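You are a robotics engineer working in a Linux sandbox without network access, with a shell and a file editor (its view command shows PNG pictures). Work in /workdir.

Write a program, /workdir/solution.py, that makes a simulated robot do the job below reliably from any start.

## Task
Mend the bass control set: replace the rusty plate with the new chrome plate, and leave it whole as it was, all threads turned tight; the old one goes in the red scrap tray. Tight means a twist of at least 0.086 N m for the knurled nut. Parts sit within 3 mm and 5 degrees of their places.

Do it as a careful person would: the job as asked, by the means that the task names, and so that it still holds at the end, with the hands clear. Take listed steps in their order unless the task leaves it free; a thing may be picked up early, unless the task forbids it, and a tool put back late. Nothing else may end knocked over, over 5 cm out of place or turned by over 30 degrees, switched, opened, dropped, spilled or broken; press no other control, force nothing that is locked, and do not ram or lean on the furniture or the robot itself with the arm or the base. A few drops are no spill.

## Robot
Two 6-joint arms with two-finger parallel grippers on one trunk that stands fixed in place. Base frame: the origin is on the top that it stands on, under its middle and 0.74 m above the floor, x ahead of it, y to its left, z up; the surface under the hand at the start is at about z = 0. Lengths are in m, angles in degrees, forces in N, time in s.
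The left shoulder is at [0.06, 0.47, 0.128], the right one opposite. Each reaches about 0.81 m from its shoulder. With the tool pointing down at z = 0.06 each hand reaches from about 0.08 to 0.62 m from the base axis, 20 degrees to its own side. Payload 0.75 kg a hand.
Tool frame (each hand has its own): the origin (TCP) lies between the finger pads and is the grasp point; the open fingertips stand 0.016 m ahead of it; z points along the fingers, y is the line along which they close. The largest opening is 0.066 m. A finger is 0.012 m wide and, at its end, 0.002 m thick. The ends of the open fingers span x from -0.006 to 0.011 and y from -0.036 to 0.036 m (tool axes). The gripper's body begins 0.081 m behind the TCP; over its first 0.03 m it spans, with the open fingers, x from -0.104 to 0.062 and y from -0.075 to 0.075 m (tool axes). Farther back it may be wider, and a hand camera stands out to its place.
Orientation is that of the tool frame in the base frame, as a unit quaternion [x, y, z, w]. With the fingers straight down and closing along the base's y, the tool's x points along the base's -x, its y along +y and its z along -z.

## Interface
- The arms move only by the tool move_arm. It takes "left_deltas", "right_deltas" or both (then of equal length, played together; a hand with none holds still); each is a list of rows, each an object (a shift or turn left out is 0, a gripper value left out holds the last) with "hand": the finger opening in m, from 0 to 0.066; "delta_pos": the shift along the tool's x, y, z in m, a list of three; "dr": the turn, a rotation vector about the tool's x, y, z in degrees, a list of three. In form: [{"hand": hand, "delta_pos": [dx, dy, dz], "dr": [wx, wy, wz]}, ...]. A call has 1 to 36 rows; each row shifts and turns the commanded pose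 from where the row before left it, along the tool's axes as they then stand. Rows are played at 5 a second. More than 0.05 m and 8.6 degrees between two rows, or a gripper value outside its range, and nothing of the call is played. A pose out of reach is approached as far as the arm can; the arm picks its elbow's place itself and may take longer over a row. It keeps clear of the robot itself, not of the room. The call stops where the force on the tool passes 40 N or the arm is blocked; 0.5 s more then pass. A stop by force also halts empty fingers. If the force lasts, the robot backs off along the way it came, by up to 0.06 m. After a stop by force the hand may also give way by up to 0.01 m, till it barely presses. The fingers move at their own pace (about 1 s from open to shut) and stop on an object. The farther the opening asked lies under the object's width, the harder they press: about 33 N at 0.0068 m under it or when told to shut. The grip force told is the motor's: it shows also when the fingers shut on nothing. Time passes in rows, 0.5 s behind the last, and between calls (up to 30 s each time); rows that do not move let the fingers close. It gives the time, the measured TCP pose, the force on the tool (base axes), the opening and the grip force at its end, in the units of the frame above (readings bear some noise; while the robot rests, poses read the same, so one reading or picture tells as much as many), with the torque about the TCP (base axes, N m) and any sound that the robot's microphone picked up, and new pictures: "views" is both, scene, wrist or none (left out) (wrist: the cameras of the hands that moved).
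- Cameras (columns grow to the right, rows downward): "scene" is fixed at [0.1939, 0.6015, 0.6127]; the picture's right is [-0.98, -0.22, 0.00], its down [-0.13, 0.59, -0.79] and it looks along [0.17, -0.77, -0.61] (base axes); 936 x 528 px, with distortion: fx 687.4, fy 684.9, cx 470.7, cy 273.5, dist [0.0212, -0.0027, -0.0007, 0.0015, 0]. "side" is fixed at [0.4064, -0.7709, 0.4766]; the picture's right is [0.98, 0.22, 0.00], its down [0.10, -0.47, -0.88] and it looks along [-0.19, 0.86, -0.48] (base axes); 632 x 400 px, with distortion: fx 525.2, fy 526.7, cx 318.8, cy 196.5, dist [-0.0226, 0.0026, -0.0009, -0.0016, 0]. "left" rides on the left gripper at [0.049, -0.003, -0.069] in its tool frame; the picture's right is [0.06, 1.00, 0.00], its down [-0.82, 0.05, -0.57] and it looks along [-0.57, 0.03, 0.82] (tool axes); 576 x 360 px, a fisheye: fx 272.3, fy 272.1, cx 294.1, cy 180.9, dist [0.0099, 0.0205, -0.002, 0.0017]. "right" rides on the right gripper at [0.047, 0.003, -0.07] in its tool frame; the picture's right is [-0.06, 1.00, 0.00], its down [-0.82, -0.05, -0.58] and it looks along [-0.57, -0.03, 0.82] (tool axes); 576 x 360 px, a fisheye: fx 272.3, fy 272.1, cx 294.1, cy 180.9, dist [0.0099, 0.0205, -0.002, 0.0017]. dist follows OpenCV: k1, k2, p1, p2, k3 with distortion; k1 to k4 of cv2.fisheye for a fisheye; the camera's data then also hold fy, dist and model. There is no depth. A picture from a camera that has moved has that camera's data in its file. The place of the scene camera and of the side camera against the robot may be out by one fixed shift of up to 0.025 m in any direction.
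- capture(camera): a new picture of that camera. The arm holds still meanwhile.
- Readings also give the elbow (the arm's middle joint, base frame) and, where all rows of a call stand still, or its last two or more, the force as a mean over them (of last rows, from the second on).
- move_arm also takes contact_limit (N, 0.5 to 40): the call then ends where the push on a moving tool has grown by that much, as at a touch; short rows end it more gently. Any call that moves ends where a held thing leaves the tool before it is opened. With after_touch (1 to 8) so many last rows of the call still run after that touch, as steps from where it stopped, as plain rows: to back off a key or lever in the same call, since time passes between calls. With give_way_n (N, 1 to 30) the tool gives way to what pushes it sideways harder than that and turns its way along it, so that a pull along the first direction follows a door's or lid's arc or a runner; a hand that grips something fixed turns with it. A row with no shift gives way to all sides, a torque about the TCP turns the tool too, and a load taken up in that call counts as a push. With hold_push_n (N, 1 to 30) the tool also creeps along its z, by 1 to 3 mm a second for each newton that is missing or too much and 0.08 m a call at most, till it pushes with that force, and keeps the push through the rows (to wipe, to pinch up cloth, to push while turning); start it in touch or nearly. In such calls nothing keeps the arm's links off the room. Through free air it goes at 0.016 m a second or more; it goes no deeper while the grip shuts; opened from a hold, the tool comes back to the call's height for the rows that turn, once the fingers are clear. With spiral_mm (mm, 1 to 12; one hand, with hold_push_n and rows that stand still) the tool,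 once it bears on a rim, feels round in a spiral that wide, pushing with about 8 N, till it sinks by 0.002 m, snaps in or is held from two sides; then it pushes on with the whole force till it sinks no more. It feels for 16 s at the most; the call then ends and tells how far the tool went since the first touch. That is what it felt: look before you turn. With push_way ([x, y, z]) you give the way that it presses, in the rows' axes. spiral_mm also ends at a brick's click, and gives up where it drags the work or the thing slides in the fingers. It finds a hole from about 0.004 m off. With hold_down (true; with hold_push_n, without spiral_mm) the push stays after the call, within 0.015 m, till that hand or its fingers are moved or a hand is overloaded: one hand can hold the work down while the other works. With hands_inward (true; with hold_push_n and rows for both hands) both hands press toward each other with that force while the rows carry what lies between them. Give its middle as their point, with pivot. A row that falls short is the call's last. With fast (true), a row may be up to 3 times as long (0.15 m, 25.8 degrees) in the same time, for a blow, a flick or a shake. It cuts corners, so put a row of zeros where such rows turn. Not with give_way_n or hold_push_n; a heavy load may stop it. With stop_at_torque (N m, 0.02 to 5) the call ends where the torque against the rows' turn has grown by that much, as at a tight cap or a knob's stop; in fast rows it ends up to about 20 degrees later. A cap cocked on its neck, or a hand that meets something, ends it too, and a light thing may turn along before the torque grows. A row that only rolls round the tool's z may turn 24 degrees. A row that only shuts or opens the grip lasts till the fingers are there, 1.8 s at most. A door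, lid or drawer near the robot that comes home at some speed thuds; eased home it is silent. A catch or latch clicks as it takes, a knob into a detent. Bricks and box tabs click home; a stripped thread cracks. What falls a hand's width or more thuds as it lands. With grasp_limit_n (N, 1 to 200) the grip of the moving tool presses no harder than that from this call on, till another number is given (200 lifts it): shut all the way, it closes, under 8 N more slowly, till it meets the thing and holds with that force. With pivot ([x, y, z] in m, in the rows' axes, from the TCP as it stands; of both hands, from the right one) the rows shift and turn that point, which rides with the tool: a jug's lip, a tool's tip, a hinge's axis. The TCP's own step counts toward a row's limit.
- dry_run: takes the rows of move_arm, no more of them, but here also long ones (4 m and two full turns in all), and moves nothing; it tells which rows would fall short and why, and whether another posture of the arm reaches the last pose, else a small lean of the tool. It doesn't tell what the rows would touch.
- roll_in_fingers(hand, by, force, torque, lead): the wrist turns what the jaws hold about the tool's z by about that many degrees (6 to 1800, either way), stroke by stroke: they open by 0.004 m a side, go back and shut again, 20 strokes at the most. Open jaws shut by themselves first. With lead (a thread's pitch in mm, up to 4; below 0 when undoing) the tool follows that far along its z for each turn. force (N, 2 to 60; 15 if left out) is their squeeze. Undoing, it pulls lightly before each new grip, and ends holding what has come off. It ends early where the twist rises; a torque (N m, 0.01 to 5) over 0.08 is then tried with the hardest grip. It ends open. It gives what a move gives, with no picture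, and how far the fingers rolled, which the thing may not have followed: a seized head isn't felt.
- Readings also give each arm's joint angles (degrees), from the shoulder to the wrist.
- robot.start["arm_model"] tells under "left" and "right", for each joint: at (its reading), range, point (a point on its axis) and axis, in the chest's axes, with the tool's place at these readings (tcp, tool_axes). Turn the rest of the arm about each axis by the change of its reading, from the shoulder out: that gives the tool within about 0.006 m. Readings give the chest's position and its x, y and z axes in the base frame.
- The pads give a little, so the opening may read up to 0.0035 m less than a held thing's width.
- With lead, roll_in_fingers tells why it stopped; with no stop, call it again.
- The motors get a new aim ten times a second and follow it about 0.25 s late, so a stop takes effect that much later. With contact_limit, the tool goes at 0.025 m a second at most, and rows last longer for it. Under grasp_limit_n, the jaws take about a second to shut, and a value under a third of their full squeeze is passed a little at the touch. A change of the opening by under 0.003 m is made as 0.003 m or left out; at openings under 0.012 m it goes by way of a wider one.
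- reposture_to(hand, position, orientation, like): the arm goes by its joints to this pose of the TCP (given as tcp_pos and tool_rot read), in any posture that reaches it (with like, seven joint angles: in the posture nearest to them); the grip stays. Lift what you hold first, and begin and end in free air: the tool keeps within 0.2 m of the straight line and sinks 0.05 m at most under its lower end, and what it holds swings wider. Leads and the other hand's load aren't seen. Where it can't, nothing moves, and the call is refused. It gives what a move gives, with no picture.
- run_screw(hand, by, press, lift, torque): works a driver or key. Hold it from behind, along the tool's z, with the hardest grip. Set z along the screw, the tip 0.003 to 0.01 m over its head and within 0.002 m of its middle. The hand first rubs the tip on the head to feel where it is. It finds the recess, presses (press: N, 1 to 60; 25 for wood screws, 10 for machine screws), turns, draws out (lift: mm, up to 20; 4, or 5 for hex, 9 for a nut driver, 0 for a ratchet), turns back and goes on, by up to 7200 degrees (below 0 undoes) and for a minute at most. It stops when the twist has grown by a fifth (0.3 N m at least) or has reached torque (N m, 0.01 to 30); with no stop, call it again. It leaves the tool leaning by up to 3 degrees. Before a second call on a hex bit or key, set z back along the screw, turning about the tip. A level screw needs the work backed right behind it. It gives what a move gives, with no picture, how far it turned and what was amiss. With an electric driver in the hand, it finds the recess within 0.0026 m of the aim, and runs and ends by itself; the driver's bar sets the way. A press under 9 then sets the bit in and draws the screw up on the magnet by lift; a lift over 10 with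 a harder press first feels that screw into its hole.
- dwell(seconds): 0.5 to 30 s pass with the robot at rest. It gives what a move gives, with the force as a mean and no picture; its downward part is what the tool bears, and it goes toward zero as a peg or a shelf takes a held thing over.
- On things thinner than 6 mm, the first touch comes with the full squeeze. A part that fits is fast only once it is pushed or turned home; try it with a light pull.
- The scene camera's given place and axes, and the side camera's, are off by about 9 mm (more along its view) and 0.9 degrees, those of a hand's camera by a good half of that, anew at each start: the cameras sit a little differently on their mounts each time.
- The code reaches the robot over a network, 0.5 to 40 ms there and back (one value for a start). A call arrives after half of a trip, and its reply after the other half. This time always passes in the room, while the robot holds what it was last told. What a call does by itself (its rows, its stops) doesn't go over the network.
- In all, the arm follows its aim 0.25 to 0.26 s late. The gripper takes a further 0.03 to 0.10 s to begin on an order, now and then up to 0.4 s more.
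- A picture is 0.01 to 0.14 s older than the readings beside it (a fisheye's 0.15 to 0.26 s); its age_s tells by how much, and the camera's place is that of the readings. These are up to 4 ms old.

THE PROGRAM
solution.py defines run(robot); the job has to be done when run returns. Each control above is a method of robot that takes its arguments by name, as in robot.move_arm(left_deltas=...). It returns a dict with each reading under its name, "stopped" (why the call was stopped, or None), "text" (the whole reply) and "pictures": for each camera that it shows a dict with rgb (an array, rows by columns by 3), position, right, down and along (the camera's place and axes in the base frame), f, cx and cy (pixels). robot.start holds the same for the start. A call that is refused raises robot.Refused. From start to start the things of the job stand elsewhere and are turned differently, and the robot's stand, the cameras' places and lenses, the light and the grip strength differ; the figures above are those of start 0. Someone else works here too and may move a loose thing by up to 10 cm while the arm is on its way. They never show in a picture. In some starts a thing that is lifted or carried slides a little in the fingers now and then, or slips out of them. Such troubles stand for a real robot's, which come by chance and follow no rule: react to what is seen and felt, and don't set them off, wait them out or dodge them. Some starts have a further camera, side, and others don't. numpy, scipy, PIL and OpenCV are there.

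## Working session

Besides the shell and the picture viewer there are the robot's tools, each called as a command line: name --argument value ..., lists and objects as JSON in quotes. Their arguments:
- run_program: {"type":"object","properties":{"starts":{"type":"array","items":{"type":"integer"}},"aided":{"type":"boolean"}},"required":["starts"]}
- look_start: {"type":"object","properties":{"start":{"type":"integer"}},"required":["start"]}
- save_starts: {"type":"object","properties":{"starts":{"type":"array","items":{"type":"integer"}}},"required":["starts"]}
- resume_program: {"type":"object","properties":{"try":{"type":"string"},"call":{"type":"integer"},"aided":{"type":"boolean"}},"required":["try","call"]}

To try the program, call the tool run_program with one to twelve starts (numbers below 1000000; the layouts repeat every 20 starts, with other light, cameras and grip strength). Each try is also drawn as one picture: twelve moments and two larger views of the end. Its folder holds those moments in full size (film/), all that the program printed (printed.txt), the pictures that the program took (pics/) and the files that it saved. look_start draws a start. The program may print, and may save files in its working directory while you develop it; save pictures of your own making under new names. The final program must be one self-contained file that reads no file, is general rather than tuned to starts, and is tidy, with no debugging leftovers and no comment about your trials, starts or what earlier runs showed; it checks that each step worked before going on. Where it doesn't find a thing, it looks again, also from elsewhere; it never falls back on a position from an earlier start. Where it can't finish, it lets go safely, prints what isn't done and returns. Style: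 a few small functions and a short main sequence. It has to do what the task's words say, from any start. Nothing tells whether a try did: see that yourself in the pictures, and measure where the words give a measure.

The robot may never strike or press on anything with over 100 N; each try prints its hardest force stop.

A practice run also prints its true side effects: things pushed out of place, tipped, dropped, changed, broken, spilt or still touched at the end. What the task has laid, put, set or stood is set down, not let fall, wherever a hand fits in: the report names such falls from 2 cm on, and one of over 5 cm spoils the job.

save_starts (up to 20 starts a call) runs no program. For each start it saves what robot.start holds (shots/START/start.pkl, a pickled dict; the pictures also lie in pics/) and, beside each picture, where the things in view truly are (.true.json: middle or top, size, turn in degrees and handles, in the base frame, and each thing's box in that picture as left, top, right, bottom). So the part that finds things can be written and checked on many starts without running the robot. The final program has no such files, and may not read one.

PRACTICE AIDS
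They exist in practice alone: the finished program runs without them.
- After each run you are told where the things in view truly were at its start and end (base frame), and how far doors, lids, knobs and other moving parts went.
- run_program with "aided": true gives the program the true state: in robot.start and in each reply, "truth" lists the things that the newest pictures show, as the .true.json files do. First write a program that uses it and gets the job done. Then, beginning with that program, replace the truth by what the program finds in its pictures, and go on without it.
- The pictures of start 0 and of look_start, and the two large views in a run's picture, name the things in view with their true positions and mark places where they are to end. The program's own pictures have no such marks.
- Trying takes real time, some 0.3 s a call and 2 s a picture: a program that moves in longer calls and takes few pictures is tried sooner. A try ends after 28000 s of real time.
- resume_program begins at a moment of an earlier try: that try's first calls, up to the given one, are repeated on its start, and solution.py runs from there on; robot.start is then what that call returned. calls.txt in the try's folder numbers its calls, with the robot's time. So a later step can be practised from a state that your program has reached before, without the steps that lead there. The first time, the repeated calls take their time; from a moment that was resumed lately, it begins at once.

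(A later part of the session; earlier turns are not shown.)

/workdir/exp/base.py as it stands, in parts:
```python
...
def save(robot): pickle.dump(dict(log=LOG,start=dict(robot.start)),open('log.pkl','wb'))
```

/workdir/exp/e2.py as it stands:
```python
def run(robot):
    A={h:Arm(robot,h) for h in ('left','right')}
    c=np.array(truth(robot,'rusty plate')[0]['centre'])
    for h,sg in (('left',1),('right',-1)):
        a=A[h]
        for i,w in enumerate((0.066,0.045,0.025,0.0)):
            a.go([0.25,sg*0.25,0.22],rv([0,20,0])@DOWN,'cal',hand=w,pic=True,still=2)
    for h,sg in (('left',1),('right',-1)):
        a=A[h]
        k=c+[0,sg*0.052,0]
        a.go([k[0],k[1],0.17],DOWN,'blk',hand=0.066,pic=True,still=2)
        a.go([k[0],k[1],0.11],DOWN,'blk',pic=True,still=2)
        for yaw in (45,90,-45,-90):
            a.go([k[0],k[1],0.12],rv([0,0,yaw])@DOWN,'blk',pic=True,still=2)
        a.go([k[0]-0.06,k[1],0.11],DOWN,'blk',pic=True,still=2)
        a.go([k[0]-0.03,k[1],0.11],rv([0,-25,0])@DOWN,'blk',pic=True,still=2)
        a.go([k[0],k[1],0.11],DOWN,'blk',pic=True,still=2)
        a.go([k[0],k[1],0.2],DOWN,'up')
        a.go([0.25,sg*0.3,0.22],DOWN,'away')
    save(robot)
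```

View /workdir/pics/m.png

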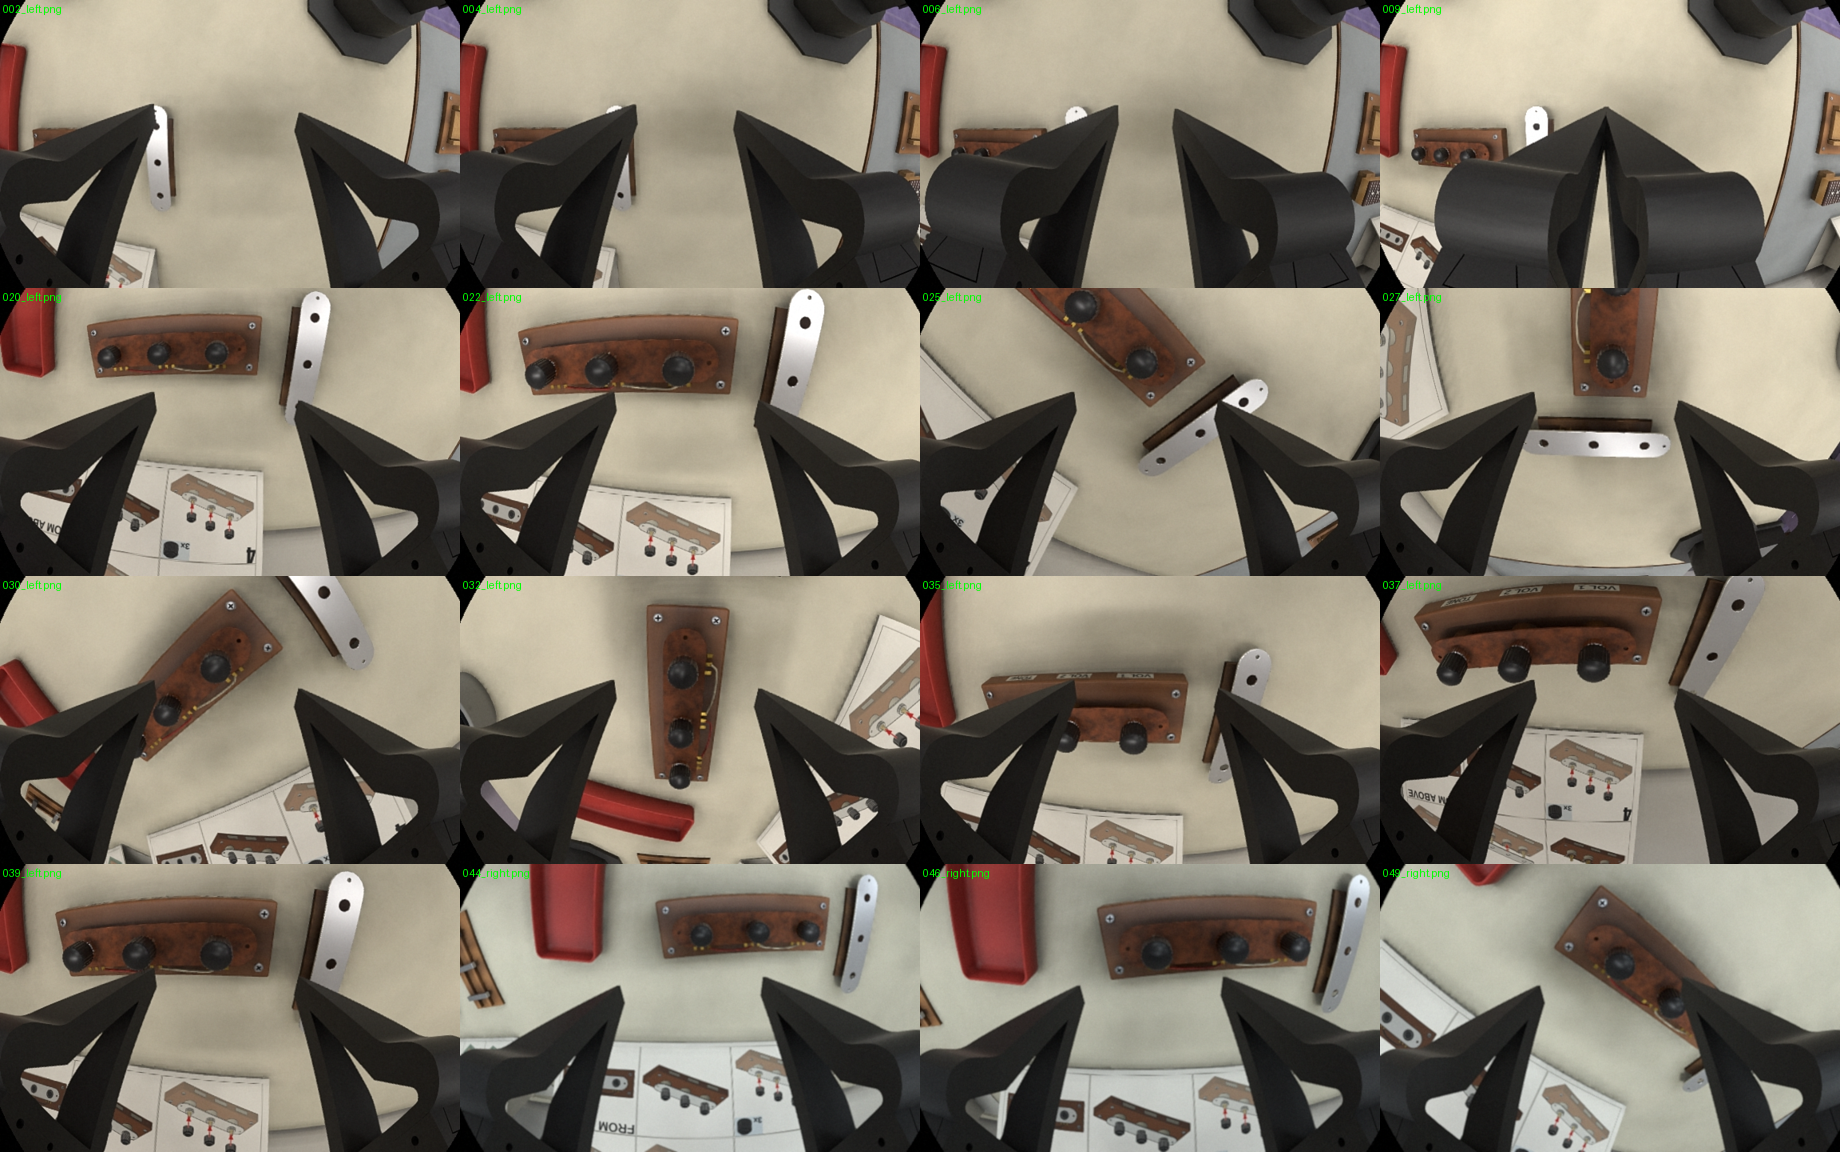

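```bash
cd /workdir; python3 -c "
from PIL import Image
import numpy as np
P='runs/003_start17/pics/'
ims=[]
for f in ('002_left','004_left','006_left','009_left'):
    a=np.array(Image.open(P+f+'.png').convert('RGB')).astype(float)/255
    a=(a**0.55*255).astype('uint8')
    ims.append(Image.fromarray(a).crop((150,110,450,360)).resize((900,750),Image.BICUBIC))
W=Image.new('RGB',(1800,1500))
for i,m in enumerate(ims): W.paste(m,((i%2)*900,(i//2)*750))
W.save('pics/m.png')
"
```

```text
(no output)
```

View /workdir/pics/m.png

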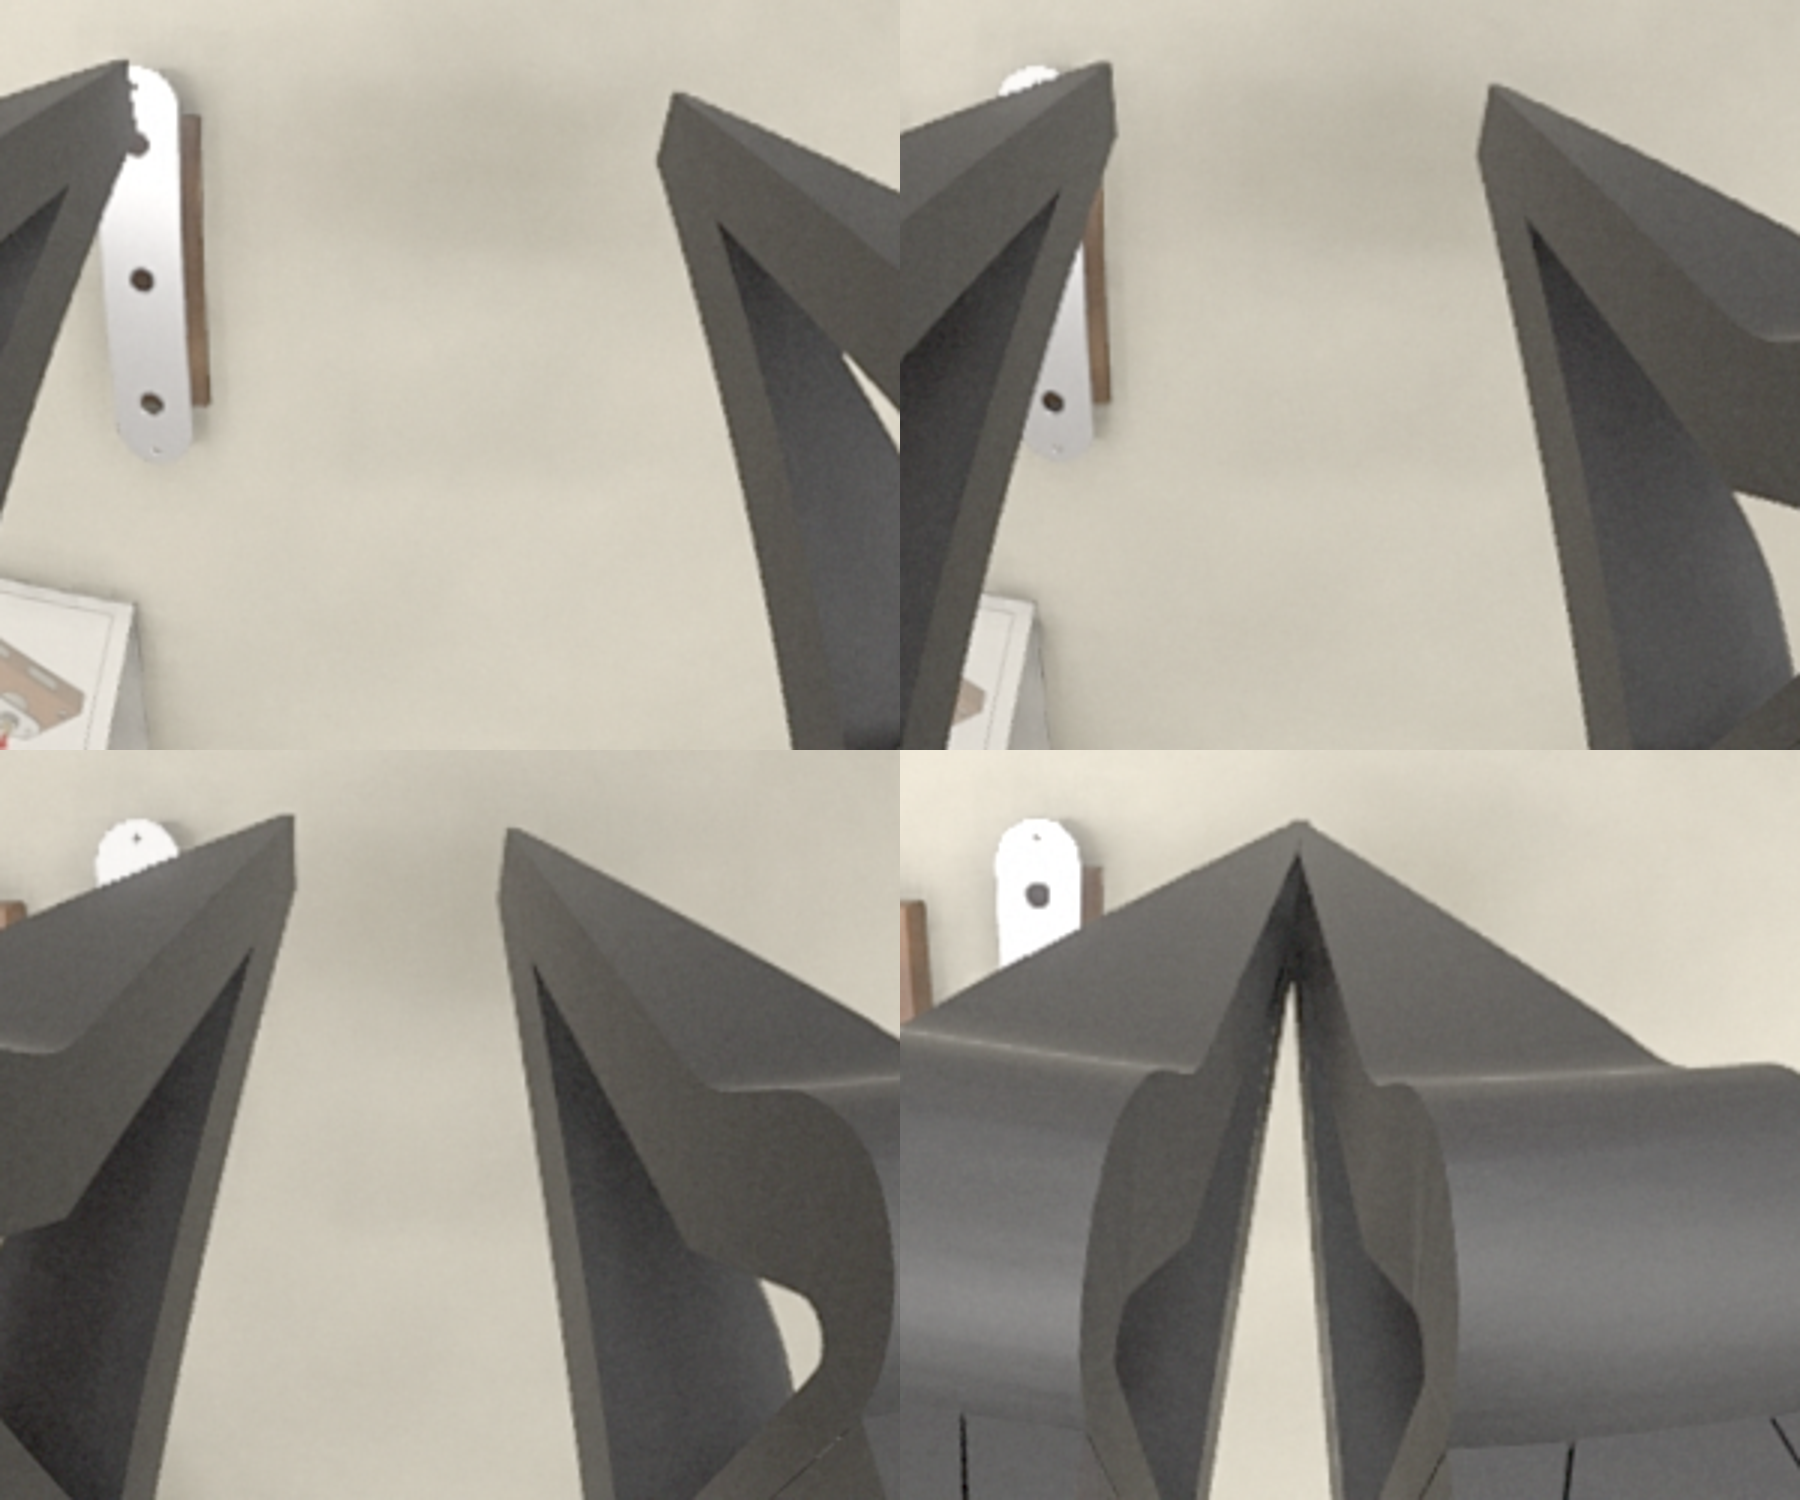

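```bash
cd /workdir; cat > vis0.py <<'E'
import numpy as np, cv2, pickle, glob
from scipy.spatial.transform import Rotation as Rot
from scipy.ndimage import map_coordinates, gaussian_filter
np.set_printoptions(precision=4,suppress=True,linewidth=200)
def rv(v): return Rot.from_rotvec(v).as_matrix()
def project(pic,P):
    r=np.hypot(P[...,0],P[...,1])+1e-12; t=np.arctan2(r,P[...,2]); k=pic['dist']; t2=t*t
    d=t*(1+t2*(k[0]+t2*(k[1]+t2*(k[2]+t2*k[3]))))/r
    return np.stack([pic['f']*d*P[...,0]+pic['cx'],pic['fy']*d*P[...,1]+pic['cy']],-1)
def rays(pic,uv):
    x=(uv[...,0]-pic['cx'])/pic['f'];y=(uv[...,1]-pic['cy'])/pic['fy'];d=np.hypot(x,y)+1e-12;t=d.copy();k=pic['dist']
    for _ in range(8):
        t2=t*t;t=d/(1+t2*(k[0]+t2*(k[1]+t2*(k[2]+t2*k[3]))))
    return np.stack([np.sin(t)*x/d,np.sin(t)*y/d,np.cos(t)],-1)
def campose(pic): 
    U,_,V=np.linalg.svd(np.c_[pic['right'],pic['down'],pic['along']]); return np.array(pic['position']),U@V
def toolpose(r,h): return np.array(r[h+'_tcp_pos']),Rot.from_quat(r[h+'_tool_rot']).as_matrix()
def sample(img,uv): return map_coordinates(img,[uv[...,1],uv[...,0]],order=1,mode='nearest')
def edges(img,uv,n,reach,step=0.25):
    s=np.arange(-reach-1,reach+1+1e-6,step)
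    pr=sample(img,uv[:,None]+s[None,:,None]*n[:,None])
    k=int(round(0.75/step)); g=np.zeros_like(pr); g[:,k:-k]=(pr[:,2*k:]-pr[:,:-2*k])
    g=gaussian_filter(g,(0,0.5/step))
    i=np.clip(g.argmax(1),1,len(s)-2); j=np.arange(len(uv))
    a,b,c=g[j,i-1],g[j,i],g[j,i+1]
    return s[i]+step*np.clip(0.5*(a-c)/(a-2*b+c-1e-9),-1,1),b
def load(run): return pickle.load(open(run+'/log.pkl','rb'))
E
cat > t_fing0.py <<'E'
from vis0 import *
D=load('runs/003_start17'); L=[l for l in D['log'] if l['tag']=='cal' and l['h']=='left']
for l in D['log'][:8]:
    p,R=toolpose(l['r'],l['h']); c,C=campose(l['pic']); print(R.T@(c-p),Rot.from_matrix(R.T@C).as_euler('ZYZ',degrees=True),l['r'][l['h']+'_gripper_width'],l['pic']['age_s'])
l=L[1];p,R=toolpose(l['r'],'left'); c,C=campose(l['pic']); Cm=R.T@C
def px(x,y,i): return np.array([150+(x-(i%2)*900)/3-.33,110+(y-(i//2)*750)/3-.33])
def tri(a,b,w):
    ra,rb=Cm@rays(l['pic'],a),Cm@rays(l['pic'],b)
    # same x,z ; y differs by w
    s=np.linalg.lstsq(np.c_[rb,-ra],[0,w,0],rcond=None)[0]; return (rb*s[0]+ra*s[1])/2, rb*s[0]-ra*s[1]
print('A',tri(px(1110,63,1),px(1490,85,1),0.045)); print('B',tri(px(1116,135,1),px(1478,155,1),0.045))
print('A',tri(px(293,816,2),px(508,828,2),0.025)); print('B',tri(px(296,888,2),px(498,898,2),0.025))
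E
python3 t_fing0.py
```

```text
[ 0.0471 -0.0022 -0.0705] [176.4976  35.2324 -89.9235] 0.0661 0.214
[ 0.0469 -0.002  -0.0705] [176.5836  35.1184 -90.1441] 0.0448 0.2
[ 0.0473 -0.0025 -0.0707] [176.5514  35.1273 -90.0697] 0.0251 0.196
[ 0.0473 -0.0024 -0.0706] [176.5979  35.2217 -90.1217] 0.0 0.215
[ 0.0475  0.0026 -0.0699] [-176.5733   35.2071  -90.0968] 0.0661 0.2
[ 0.0472  0.0027 -0.0699] [-176.5632   35.1515  -90.1208] 0.0448 0.22
[ 0.0471  0.0027 -0.0699] [-176.649    35.1136  -89.9905] 0.0251 0.215
[ 0.0472  0.003  -0.07  ] [-176.5548   35.1773  -90.1057] 0.0 0.201
A (array([-0.0407, -0.0015,  0.0863]), array([-0.0003,  0.045 , -0.0001]))
B (array([-0.0504, -0.0015,  0.0862]), array([-0.0001,  0.045 , -0.0001]))
A (array([-0.0404, -0.0014,  0.0858]), array([-0.0001,  0.025 , -0.    ]))
B (array([-0.0506, -0.0015,  0.0869]), array([0.   , 0.025, 0.   ]))
```

```bash
cd /workdir; cat > t_fing1.py <<'E'
from vis0 import *
from scipy.optimize import least_squares
import sys
# finger (y>0 side) : segments O (outer ridge), T (tip), I (inner far edge); y relative to half opening
M0=np.array([[0.005,0.001,0.016],[0.022,0.018,-0.022],[0.005,0,0.016],[-0.005,0,0.016],[-0.005,0,0.016],[-0.022,0.003,-0.05]])
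OUT=np.array([[1,1,1.],[0,-1,0.3],[-0.3,-1,0]])
def pts(M,w):
    X=[];T=[];N=[];I=[]
    for sg in (1,-1):
        for k,(a,b,n) in enumerate(((0.06,0.8,14),(0.2,0.8,6),(0.04,0.8,18))):
            t=np.linspace(a,b,n)[:,None]; P=M[2*k]*(1-t)+M[2*k+1]*t+[0,w/2,0]; m=np.array([1,sg,1])
            X.append(P*m);T.append(np.tile((M[2*k+1]-M[2*k])*m,(n,1)));N.append(np.tile(OUT[k]*m,(n,1)));I+= [k]*n
    return np.vstack(X),np.vstack(T),np.vstack(N),np.array(I)
cams=[]
for run in sorted(glob.glob('runs/003_*')):
    D=load(run)
    for h in ('left','right'):
        L=[l for l in D['log'] if l['tag']=='cal' and l['h']==h][:3]
        C0=Rot.from_euler('ZYZ',[176.57 if h=='left' else -176.57,35.12,-90],degrees=True).as_matrix()
        c0=np.array([0.0473,-0.0027 if h=='left' else 0.0027,-0.0701])
        cams.append(dict(name=run+h,c0=c0,C0=C0,x=np.zeros(6),pics=[(l['pic'],gaussian_filter(l['pic']['rgb'].astype(float).mean(2),0.5),l['r'][h+'_gripper_width']) for l in L]))
def proj(c,x,pic,X): return project(pic,(X-c['c0']-x[:3])@(rv(x[3:])@c['C0']))
def normals(c,x,pic,X,T,N):
    uv=proj(c,x,pic,X); t=proj(c,x,pic,X+1e-3*T)-uv; n=np.c_[-t[:,1],t[:,0]]; n/=np.linalg.norm(n,axis=1)[:,None]
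    o=proj(c,x,pic,X+1e-5*N)-uv; return uv,n*np.sign((n*o).sum(1))[:,None]
M=M0.copy()
g=np.arange(-0.012,0.0121,0.001); G=np.stack(np.meshgrid(g,g,g),-1).reshape(-1,3)
for c in cams:
    S=np.zeros(len(G))
    for pic,gray,w in c['pics'][:2]:
        X,T,N,I=pts(M,w); k=(X[:,2]>0.0); X,T,N=X[k],T[k],N[k]; uv,n=normals(c,c['x'],pic,X,T,N)
        U=project(pic,(X[None]-c['c0']-G[:,None])@c['C0']); d=gaussian_filter((gray<70).astype(float),1.5)
        S+=(sample(d,U-3*n)-sample(d,U+3*n)).mean(1)
    c['x'][:3]=G[S.argmax()]
for it,reach in enumerate((20,14,8,4,2,2)):
    obs=[]
    for c in cams:
        o=[]
        for pic,gray,w in c['pics']:
            X,T,N,I=pts(M,w); uv,n=normals(c,c['x'],pic,X,T,N); s,st=edges(gray,uv,n,reach)
            ok=(st>15)&(uv[:,1]<352)&(uv[:,0]>30)&(uv[:,0]<550); o.append((uv+s[:,None]*n,n,ok))
        obs.append(o)
    def unpack(z):
        M=M0.copy(); M[:,:2]+=z[:12].reshape(6,2); M[2,0]=M0[2,0];M[3,0]=M0[3,0]; M[2,2]+=z[4];M[3,2]+=z[6]; return M
    def res(z):
        M=unpack(z); R=[]
        for i,(c,o) in enumerate(zip(cams,obs)):
            x=z[12+6*i:18+6*i]
            for (pic,gray,w),(q,n,ok) in zip(c['pics'],o):
                R.append((((proj(c,x,pic,pts(M,w)[0])-q)*n).sum(1))[ok])
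            R.append(x[:3]/0.004*0.15); R.append(x[3:]/np.radians(0.4)*0.3)
        R.append(z[:12]/0.01*0.1); R.append([(z[4]+z[6])*3000])
        return np.concatenate(R)
    z0=np.r_[z[:12] if it else np.zeros(12),np.concatenate([c['x'] for c in cams])]
    r=least_squares(res,z0,loss='soft_l1' if it<3 else 'cauchy',f_scale=0.4,x_scale=1e-3,max_nfev=12); z=r.x; M=unpack(z)
    for i,c in enumerate(cams): c['x']=z[12+6*i:18+6*i]
    print(it,np.median(abs(r.fun)),np.mean(abs(r.fun)>1))
print(M*1000)
for c in cams: print(c['name'],c['x'][:3]*1000,np.degrees(c['x'][3:]),np.linalg.norm(c['x'][:3])*1000,np.degrees(np.linalg.norm(c['x'][3:])))
print(np.mean([c['x'] for c in cams],0)*1000)
pickle.dump({c['name']:(c['c0']+c['x'][:3],rv(c['x'][3:])@c['C0']) for c in cams},open('mounts.pkl','wb'))
c=cams[2]; pic,gray,w=c['pics'][1]; im=cv2.resize(pic['rgb'],None,fx=3,fy=3)
for u in proj(c,c['x'],pic,pts(M,w)[0]): cv2.circle(im,tuple(np.round(u*3+1).astype(int)),2,(0,255,0),-1)
cv2.imwrite('pics/m.png',im[300:,400:1400,::-1])
E
time python3 t_fing1.py
```

```text
0 0.24672131643854783 0.11273545122294068
1 0.13081068053534708 0.05437219730941704
2 0.13561591266373485 0.04220963172804532
3 0.13034499809725122 0.030883614526737203
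4 0.12740177059913 0.023617511520737326
5 0.12976688892109456 0.025574712643678162
[[  8.7706   2.2509  16.    ]
 [ 16.3767  18.9545 -22.    ]
 [  5.      -0.2645  17.6979]
 [ -5.       0.3138  14.3011]
 [ -1.4556   0.0252  16.    ]
 [-25.5317   6.7922 -50.    ]]
runs/003_start0left [-0.2615 -1.0871 -9.3686] [-0.5618 -0.0151 -0.2492] 9.435076844929405 0.6148072455557583
runs/003_start0right [ 0.5883  2.6833 -1.1987] [ 0.3514  0.4116 -0.4821] 2.9972459658674553 0.7247738301199903
runs/003_start1left [-0.9212  0.417   7.0857] [-0.4207 -0.3403 -0.0365] 7.15750082610037 0.542339427079849
runs/003_start1right [-9.8865  7.359   4.5254] [-0.0751  0.1277  0.5582] 13.129256626933719 0.5775460962346124
runs/003_start14left [-8.5012 -6.5418  7.2567] [-0.2466  0.5995 -0.3377] 12.950917782448554 0.7309575664057317
runs/003_start14right [0.0079 3.8743 5.0176] [-0.5215 -0.0289  0.4111] 6.3393226895024455 0.6646952616631817
runs/003_start17left [2.2914 2.5452 0.0729] [-0.6445 -0.0624 -0.7824] 3.4254408483236967 1.0156039730246207
runs/003_start17right [6.7625 2.4099 1.4409] [-0.0391 -0.4783  0.2328] 7.32221840717708 0.5334007120028269
runs/003_start19left [ 5.2259  1.393  -4.0471] [-0.4495  0.0381 -0.8541] 6.754961634299814 0.9658523081256883
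runs/003_start19right [ 5.8173 -1.1969 -0.2049] [-0.1272  0.1968 -0.0023] 5.94264695253585 0.23433543584530206
runs/003_start4left [ 0.7477 -1.1632 -8.6443] [ 0.2407  0.1856 -0.099 ] 8.754211084764021 0.3196779392131262
runs/003_start4right [ 4.8653 -1.1042 -0.1236] [0.3185 0.5484 0.3422] 4.990586626415094 0.720630857813348
runs/003_start5left [-4.3216  2.1162  3.2234] [ 0.2463 -0.2652 -0.4392] 5.791737765455917 0.5690783447086373
runs/003_start5right [-2.1033  2.0542  2.3387] [-0.0682 -0.012   0.2498] 3.756754713730038 0.259184434466963
runs/003_start9left [-6.3573  0.3464 -0.8862] [-0.0682 -0.3017 -0.069 ] 6.428122370514453 0.3169379293750799
runs/003_start9right [-2.4015 -7.7726  6.1811] [ 0.2362 -0.257   0.3034] 10.216961418431776 0.4624419557448593
[-0.528   0.3958  0.7918 -1.9955  0.3785 -1.3678]
real	0m47.964s
user	0m53.579s
sys	0m0.276s
```

View /workdir/pics/m.png

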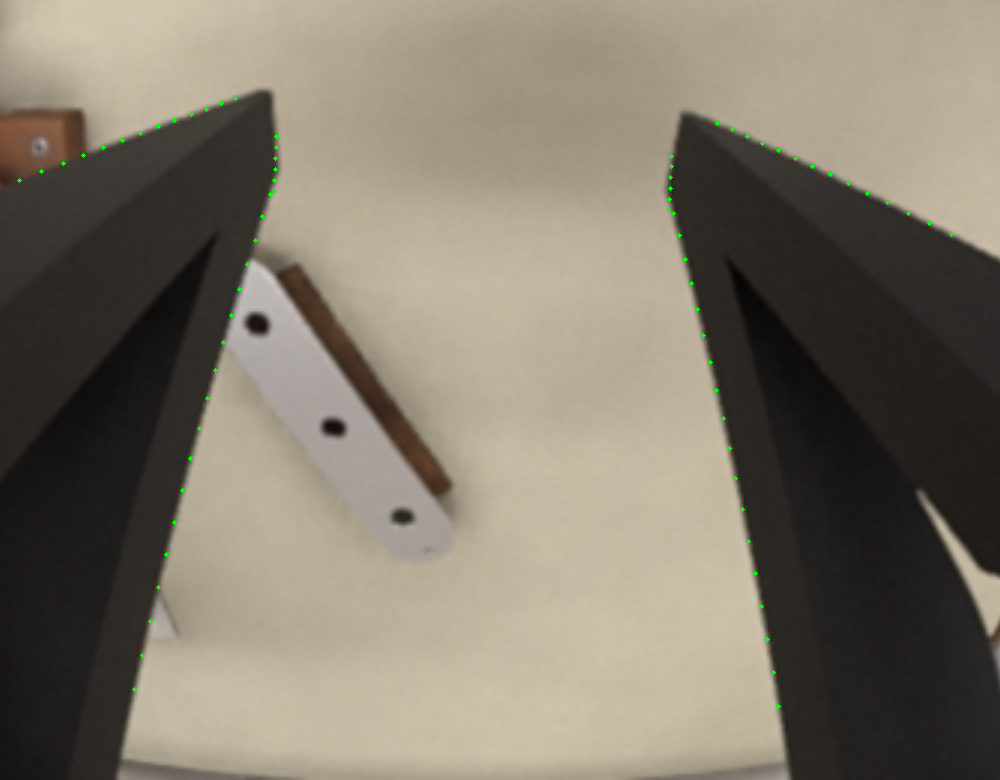

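```bash
cd /workdir; python3 - <<'E'
s=open('t_fing1.py').read()
s=s.replace("M=M0.copy(); M[:,:2]+=z[:12].reshape(6,2); M[2,0]=M0[2,0];M[3,0]=M0[3,0]; M[2,2]+=z[4];M[3,2]+=z[6]; return M",
"M=M0.copy(); M[1,:2]+=z[0:2]; M[5,:2]+=z[2:4]; M[[0,2],0]+=z[4]; M[[3,4],0]-=z[4]; M[0,1]+=z[5]; M[2,1]+=z[6]; M[[3,4],1]+=z[7]; return M")
s=s.replace("R.append([(z[4]+z[6])*3000])","R.append(z[8:12]*1000)")
s=s.replace("max_nfev=12","max_nfev=7")
s=s[:s.index("c=cams[2]")]
open('t_fing1.py','w').write(s)
E
time python3 t_fing1.py
```

```text
0 0.6364388046377062 0.3199438202247191
1 0.28800638359150477 0.09854423292273236
2 0.12497227784233353 0.03369195922989807
3 0.12211660951238366 0.015745777268823362
4 0.12129691930082459 0.007763082231167337
5 0.12101914016099509 0.0077608508192009195
[[  4.9025   1.969   16.    ]
 [ 12.561   18.4836 -22.    ]
 [  4.9025  -0.0101  16.    ]
 [ -4.9025  -0.0472  16.    ]
 [ -4.9025  -0.0472  16.    ]
 [-28.9548   6.7128 -50.    ]]
runs/003_start0left [ -3.9779  -1.0948 -10.1264] [-0.5721 -0.0064 -0.2464] 10.934601182339394 0.6229366080341602
runs/003_start0right [-3.1293  2.7093 -1.9777] [ 0.3638  0.4265 -0.4672] 4.58737462863675 0.7297578494299192
runs/003_start1left [-4.642   0.3962  6.3031] [-0.4344 -0.3217 -0.0467] 7.838050015341907 0.5425547828842835
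runs/003_start1right [-13.5907   7.458    3.8001] [-0.0071  0.1153  0.5818] 15.96149566532021 0.5931886422537429
runs/003_start14left [-12.1749  -6.6077   6.5829] [-0.2786  0.549  -0.3729] 15.336991371487647 0.7197871312204971
runs/003_start14right [-3.6924  3.8764  4.3578] [-0.5246 -0.0522  0.4205] 6.9029477249935045 0.6743797604503934
runs/003_start17left [-1.3668  2.5297 -0.5829] [-0.6618 -0.1196 -0.7809] 2.9337985576395367 1.0305630688442855
runs/003_start17right [3.0155 2.3789 0.5629] [-0.0322 -0.4218  0.211 ] 3.881907587602675 0.47269069455379403
runs/003_start19left [ 1.4623  1.3762 -4.7865] [-0.466   0.075  -0.8528] 5.190661588257235 0.9746883855886908
runs/003_start19right [ 2.0911 -1.2086 -0.9834] [-0.1287  0.2102 -0.0095] 2.6078215473226756 0.24661953122891545
runs/003_start4left [-2.9438 -1.124  -9.3017] [ 0.2398  0.169  -0.064 ] 9.820992086869776 0.3002709570954763
runs/003_start4right [ 1.0998 -1.0943 -1.0279] [0.3381 0.6228 0.3395] 1.861095816305726 0.7857757532194075
runs/003_start5left [-8.0471  2.0799  2.4965] [ 0.2351 -0.2507 -0.4607] 8.67838311003702 0.5748122229255745
runs/003_start5right [-5.7812  2.0389  1.6672] [-0.0516 -0.0448  0.2272] 6.352880081496343 0.23725992693619585
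runs/003_start9left [-9.9917  0.3415 -1.5092] [-0.0774 -0.3733 -0.0648] 10.110790295612441 0.3866919847306522
runs/003_start9right [-6.1618 -7.7589  5.2743] [ 0.2514 -0.1844  0.3128] 11.224379099430829 0.4416649959617953
[-4.2394  0.3935  0.0468 -1.9702  0.4286 -1.3889]
real	0m30.056s
user	0m32.712s
sys	0m0.252s
```

```bash
cd /workdir; python3 -c "
from PIL import Image
import numpy as np
P='runs/003_start17/pics/'
ims=[]
for f,c in (('022_left',(50,20,370,150)),('035_left',(50,100,370,230)),('037_left',(30,0,350,130))):
    a=np.array(Image.open(P+f+'.png').convert('RGB')).astype(float)/255
    a=(a**0.7*255).astype('uint8')
    ims.append(Image.fromarray(a).crop(c).resize((1280,520),Image.BICUBIC))
W=Image.new('RGB',(1280,1560))
for i,m in enumerate(ims): W.paste(m,(0,i*520))
W.save('pics/m.png')
"
```

```text
(no output)
```

View /workdir/pics/m.png

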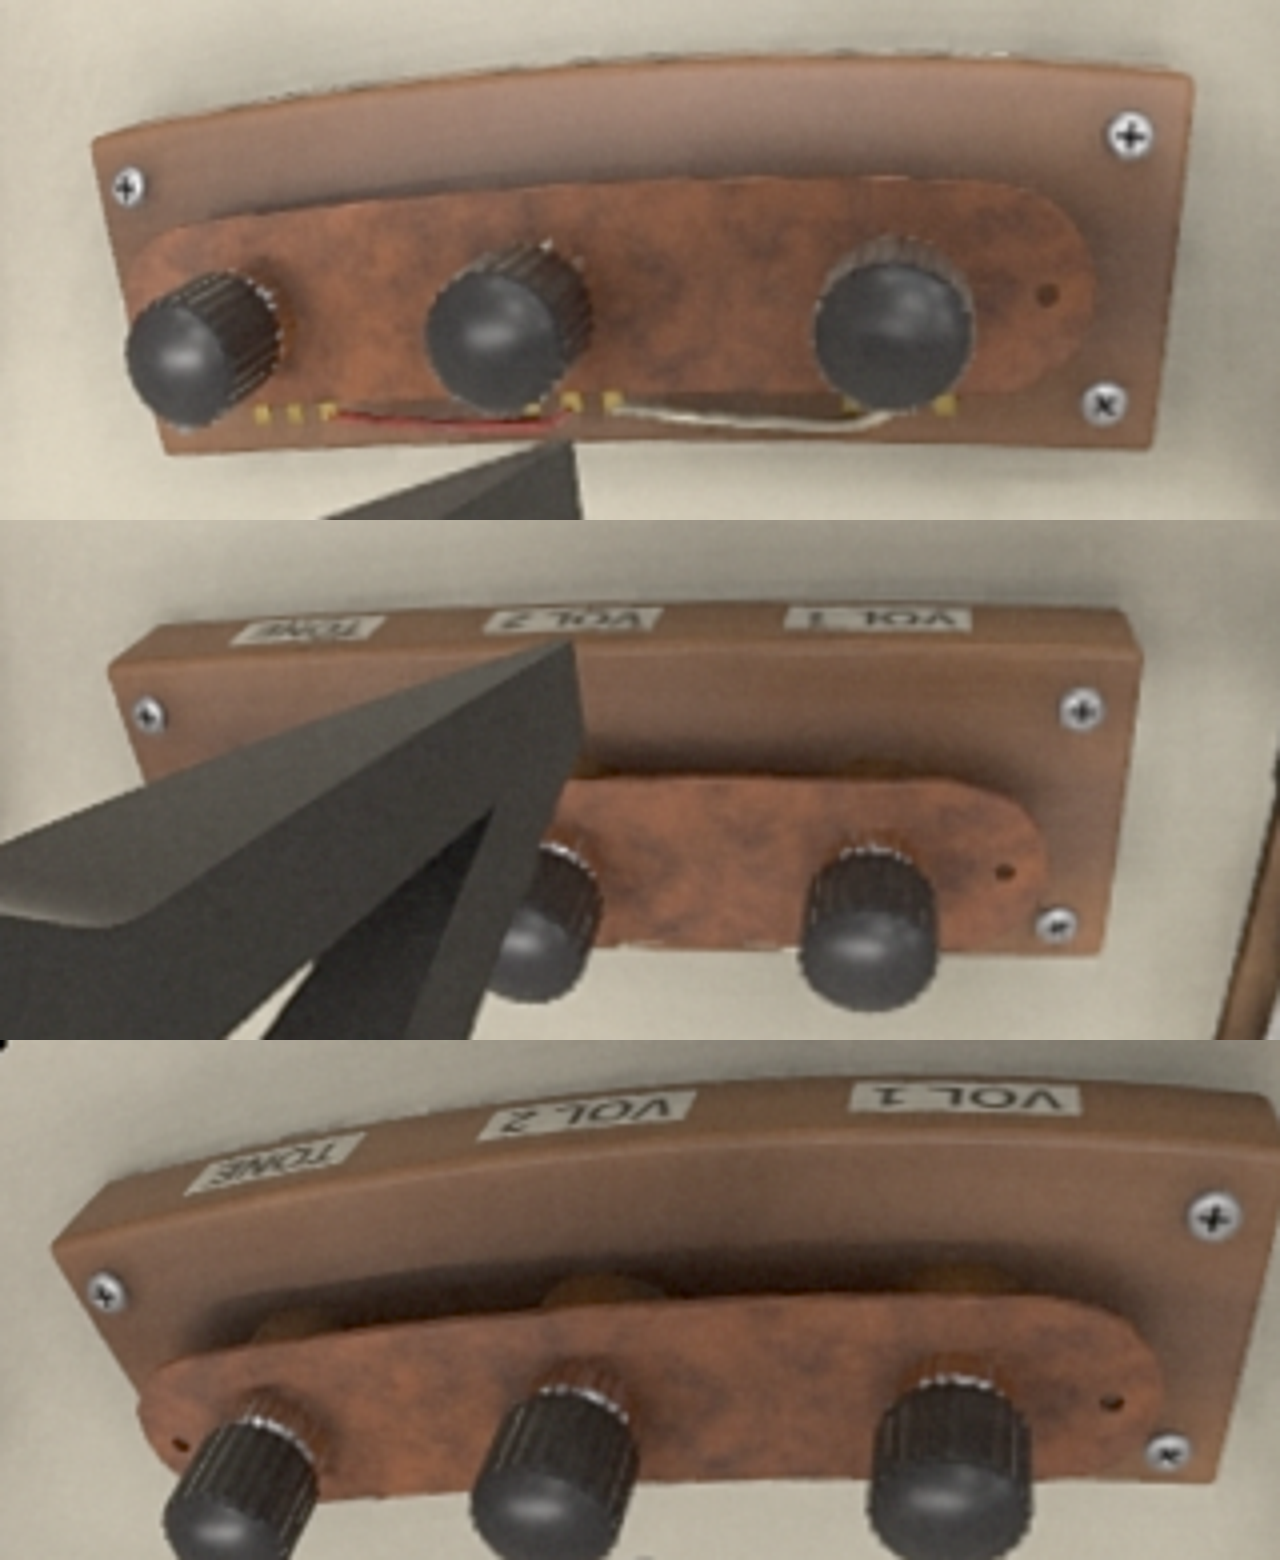

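```bash
cd /workdir; cat > t_blk0.py <<'E'
from vis0 import *
import json
from scipy.optimize import least_squares
from scipy.sparse import lil_matrix
mounts=pickle.load(open('mounts.pkl','rb'))
# params: half width near, far, half length, top z, screw near x, far x, screw y, screw z, screw r, knob rim z
P0=np.array([-0.033,0.033,0.1,0.02,-0.024,0.024,0.091,0.021,0.0035,0.058,0.0])
def model(p,cam):
    X=[];T=[];N=[];K=[]
    def seg(a,b,n,cnt,k):
        t=(np.arange(cnt)[:,None]+.5)/cnt; a=np.array(a);b=np.array(b); X.append(a+(b-a)*(0.04+0.92*t));T.append(np.tile(b-a,(cnt,1)));N.append(np.tile(n,(cnt,1)));K.extend([k]*cnt)
    def arc(c,r,a0,a1,cnt,sg,k):
        a=np.radians(a0+(a1-a0)*(np.arange(cnt)+.5)/cnt); e=np.c_[np.cos(a),np.sin(a),0*a]
        X.append(np.array(c)+r*e);T.append(np.c_[-e[:,1],e[:,0],0*a]*.01);N.append(sg*e);K.extend([k]*cnt)
    x0,x1,L,H=p[:4]
    z=lambda v: p[10] if v else H
    seg([x0,-L,z(cam[0]<x0)],[x0,L,z(cam[0]<x0)],[-1,0,0],30,0); seg([x1,-L,z(cam[0]>x1)],[x1,L,z(cam[0]>x1)],[1,0,0],30,1)
    for s in (1,-1):
        seg([x0,s*L,z(cam[1]*s>L)],[x1,s*L,z(cam[1]*s>L)],[0,s,0],12,2)
        for x in p[4:6]: arc([x,s*p[6],p[7]],p[8],0,360,12,-1,3)
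    for y in (-.052,0,.052):
        a=np.degrees(np.arctan2(y-cam[1],-cam[0])); arc([0,y,p[9]],0.01,a-90,a+90,12,1,4)
    return np.vstack(X),np.vstack(T),np.vstack(N),np.array(K)
def proj(v,x,X): return project(v['pic'],(X-v['c']-x[:3])@(rv(x[3:])@v['C']))
def normals(v,x,X,T,N):
    uv=proj(v,x,X); t=proj(v,x,X+1e-3*T)-uv; n=np.c_[-t[:,1],t[:,0]]; n/=np.linalg.norm(n,axis=1)[:,None]
    o=proj(v,x,X+1e-5*N)-uv; return uv,n*np.sign((n*o).sum(1))[:,None]
def woodness(rgb):
    f=gaussian_filter(rgb.astype(float),(1,1,0)); return (f[...,0]>1.3*f[...,2])&(f[...,0]>1.25*f[...,1])&(f[...,0]<2.2*f[...,1])&(f[...,0]>30)
V=[]
for run in sorted(glob.glob('runs/003_*')):
    D=load(run); ctr=np.array([t for t in D['start']['truth'] if t['name']=='rusty plate'][0]['centre'])*[1,1,0]
    for l in D['log']:
        if l['tag']!='blk': continue
        h=l['h']; p,R=toolpose(l['r'],h); c,C=mounts[run+h]; c=c+[0.003,0,0]
        V.append(dict(run=run,h=h,l=l,ctr=ctr,pic=l['pic'],c=p+R@c-ctr,C=R@C,mount=(c,C),x=np.zeros(6),gray=gaussian_filter(l['pic']['rgb'][...,1:].astype(float).mean(2),0.4)))
g=np.arange(-0.03,0.0301,0.002); G=np.stack(np.meshgrid(g,g,g[5:-5:2]),-1).reshape(-1,3)
for v in V:
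    X,T,N,K=model(P0,v['c']); k=K<3; X,T,N=X[k],T[k],N[k]; uv,n=normals(v,v['x'],X,T,N); d=gaussian_filter(woodness(v['pic']['rgb']).astype(float),1.5)
    U=project(v['pic'],(X[None]-v['c']-G[:,None])@v['C']); S=(sample(d,U-4*n)-sample(d,U+4*n)).mean(1); v['x'][:3]=G[S.argmax()]
P=P0.copy()
for it,reach in enumerate((10,8,6,5,4,3,2,2)):
    for v in V:
        v['cam']=v['c']+v['x'][:3]
        X,T,N,K=model(P,v['cam']); uv,n=normals(v,v['x'],X,T,N); s,st=edges(v['gray'],uv,n,reach)
        ok=(st>8)&(uv[:,1]>4)&(uv[:,1]<352)&(uv[:,0]>30)&(uv[:,0]<550)&(abs(s)<reach)
        q=uv+s[:,None]*n; wd=woodness(v['pic']['rgb']).astype(float)
        ok&=np.where(K<3,sample(wd,q-3*n)>.5,True)&np.where(K==3,sample(wd,q-3*n)>.5,True)
        if it<2: ok&=K!=3
        v['obs']=(q,n,ok); v['K']=K
    def one(v,p,x):
        q,n,ok=v['obs']; return np.r_[((proj(v,x,model(p,v['cam'])[0])-q)*n).sum(1)[ok],x[:3]/0.02*.3,x[3:]/0.08*.3]
    for rep in range(3):
        A=np.diag(np.r_[np.ones(10)*0.1/0.003,100/0.003])**2; b=-A@(P-P0); keep=[]
        for v in V:
            r=one(v,P,v['x']); w=1/(1+(r/(0.25*reach))**2); w[-6:]=1
            Jp=np.array([(one(v,P+1e-6*e,v['x'])-r)/1e-6 for e in np.eye(11)]).T; Jx=np.array([(one(v,P,v['x']+1e-6*e)-r)/1e-6 for e in np.eye(6)]).T
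            Hi=np.linalg.inv(Jx.T@(w[:,None]*Jx)); B=Jp.T@(w[:,None]*Jx); gx=-Jx.T@(w*r)
            A=A+Jp.T@(w[:,None]*Jp)-B@Hi@B.T; b=b-Jp.T@(w*r)-B@Hi@gx; keep.append((Hi,B,gx)); v['r']=r[:-6]
        dp=np.linalg.solve(A,b); P+=dp
        for v,(Hi,B,gx) in zip(V,keep): v['x']+=Hi@(gx-B.T@dp)
    allr=np.concatenate([v['r'] for v in V]); allk=np.concatenate([v['K'][v['obs'][2]] for v in V])
    print(it,P*1000,[round(np.median(abs(allr[allk==k])),2) for k in range(5) if (allk==k).any()])
pickle.dump((P,[{k:v[k] for k in v if k not in('gray',)} for v in V]),open('blk.pkl','wb'))
ims=[]
for v in V[18:36:2]:
    im=cv2.resize(v['pic']['rgb'],None,fx=2,fy=2)
    for u,o in zip(proj(v,v['x'],model(P,v['cam'])[0]),v['obs'][2]): cv2.circle(im,tuple(np.round(u*2+.5).astype(int)),1,(0,255,0) if o else (255,0,255),-1)
    ims.append(im[:400,120:1020])
cv2.imwrite('pics/m.png',np.vstack([np.hstack(ims[i:i+2]) for i in (0,2,4,6)])[...,::-1])
E
time python3 t_blk0.py
```

```text
0 [-32.836   31.5568  96.0255  14.1668 -24.      24.      91.      21.       3.5     53.5085   0.    ] [np.float64(0.45), np.float64(0.36), np.float64(0.28), np.float64(1.48)]
1 [-32.52    31.5576  95.527   15.1393 -24.      24.      91.      21.       3.5     55.2979   0.0001] [np.float64(0.35), np.float64(0.22), np.float64(0.21), np.float64(0.68)]
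2 [-33.0109  31.2839  95.741   15.8763 -24.4898  23.5839  90.9189  25.0637   3.5464  56.5378  -0.    ] [np.float64(0.26), np.float64(0.19), np.float64(0.24), np.float64(2.6), np.float64(0.52)]
3 [-32.9403  31.3335  95.7447  16.5165 -23.887   24.9613  92.5357  23.6343   3.2288  57.0921  -0.    ] [np.float64(0.23), np.float64(0.17), np.float64(0.23), np.float64(1.9), np.float64(0.44)]
4 [-32.7427  31.5107  95.7039  16.7949 -23.0983  26.5883  94.7718  20.6232   2.5321  57.2756  -0.    ] [np.float64(0.22), np.float64(0.16), np.float64(0.21), np.float64(1.49), np.float64(0.4)]
5 [-32.2775  31.7829  95.488   17.5213 -22.1491  28.261   97.8304  18.0859   2.8182  57.6229  -0.    ] [np.float64(0.21), np.float64(0.15), np.float64(0.17), np.float64(0.58), np.float64(0.37)]
6 [-32.0994  31.9794  95.4935  17.6088 -21.8378  28.4541 100.3412  17.4954   4.896   57.6685  -0.    ] [np.float64(0.19), np.float64(0.13), np.float64(0.14), np.float64(0.3), np.float64(0.32)]
7 [-32.19    31.9107  95.4986  17.4367 -21.757   28.0849 102.8781  17.0158   7.4139  57.4878  -0.    ] [np.float64(0.18), np.float64(0.13), np.float64(0.14), np.float64(0.45), np.float64(0.31)]
real	1m8.272s
user	1m7.408s
sys	0m0.748s
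```

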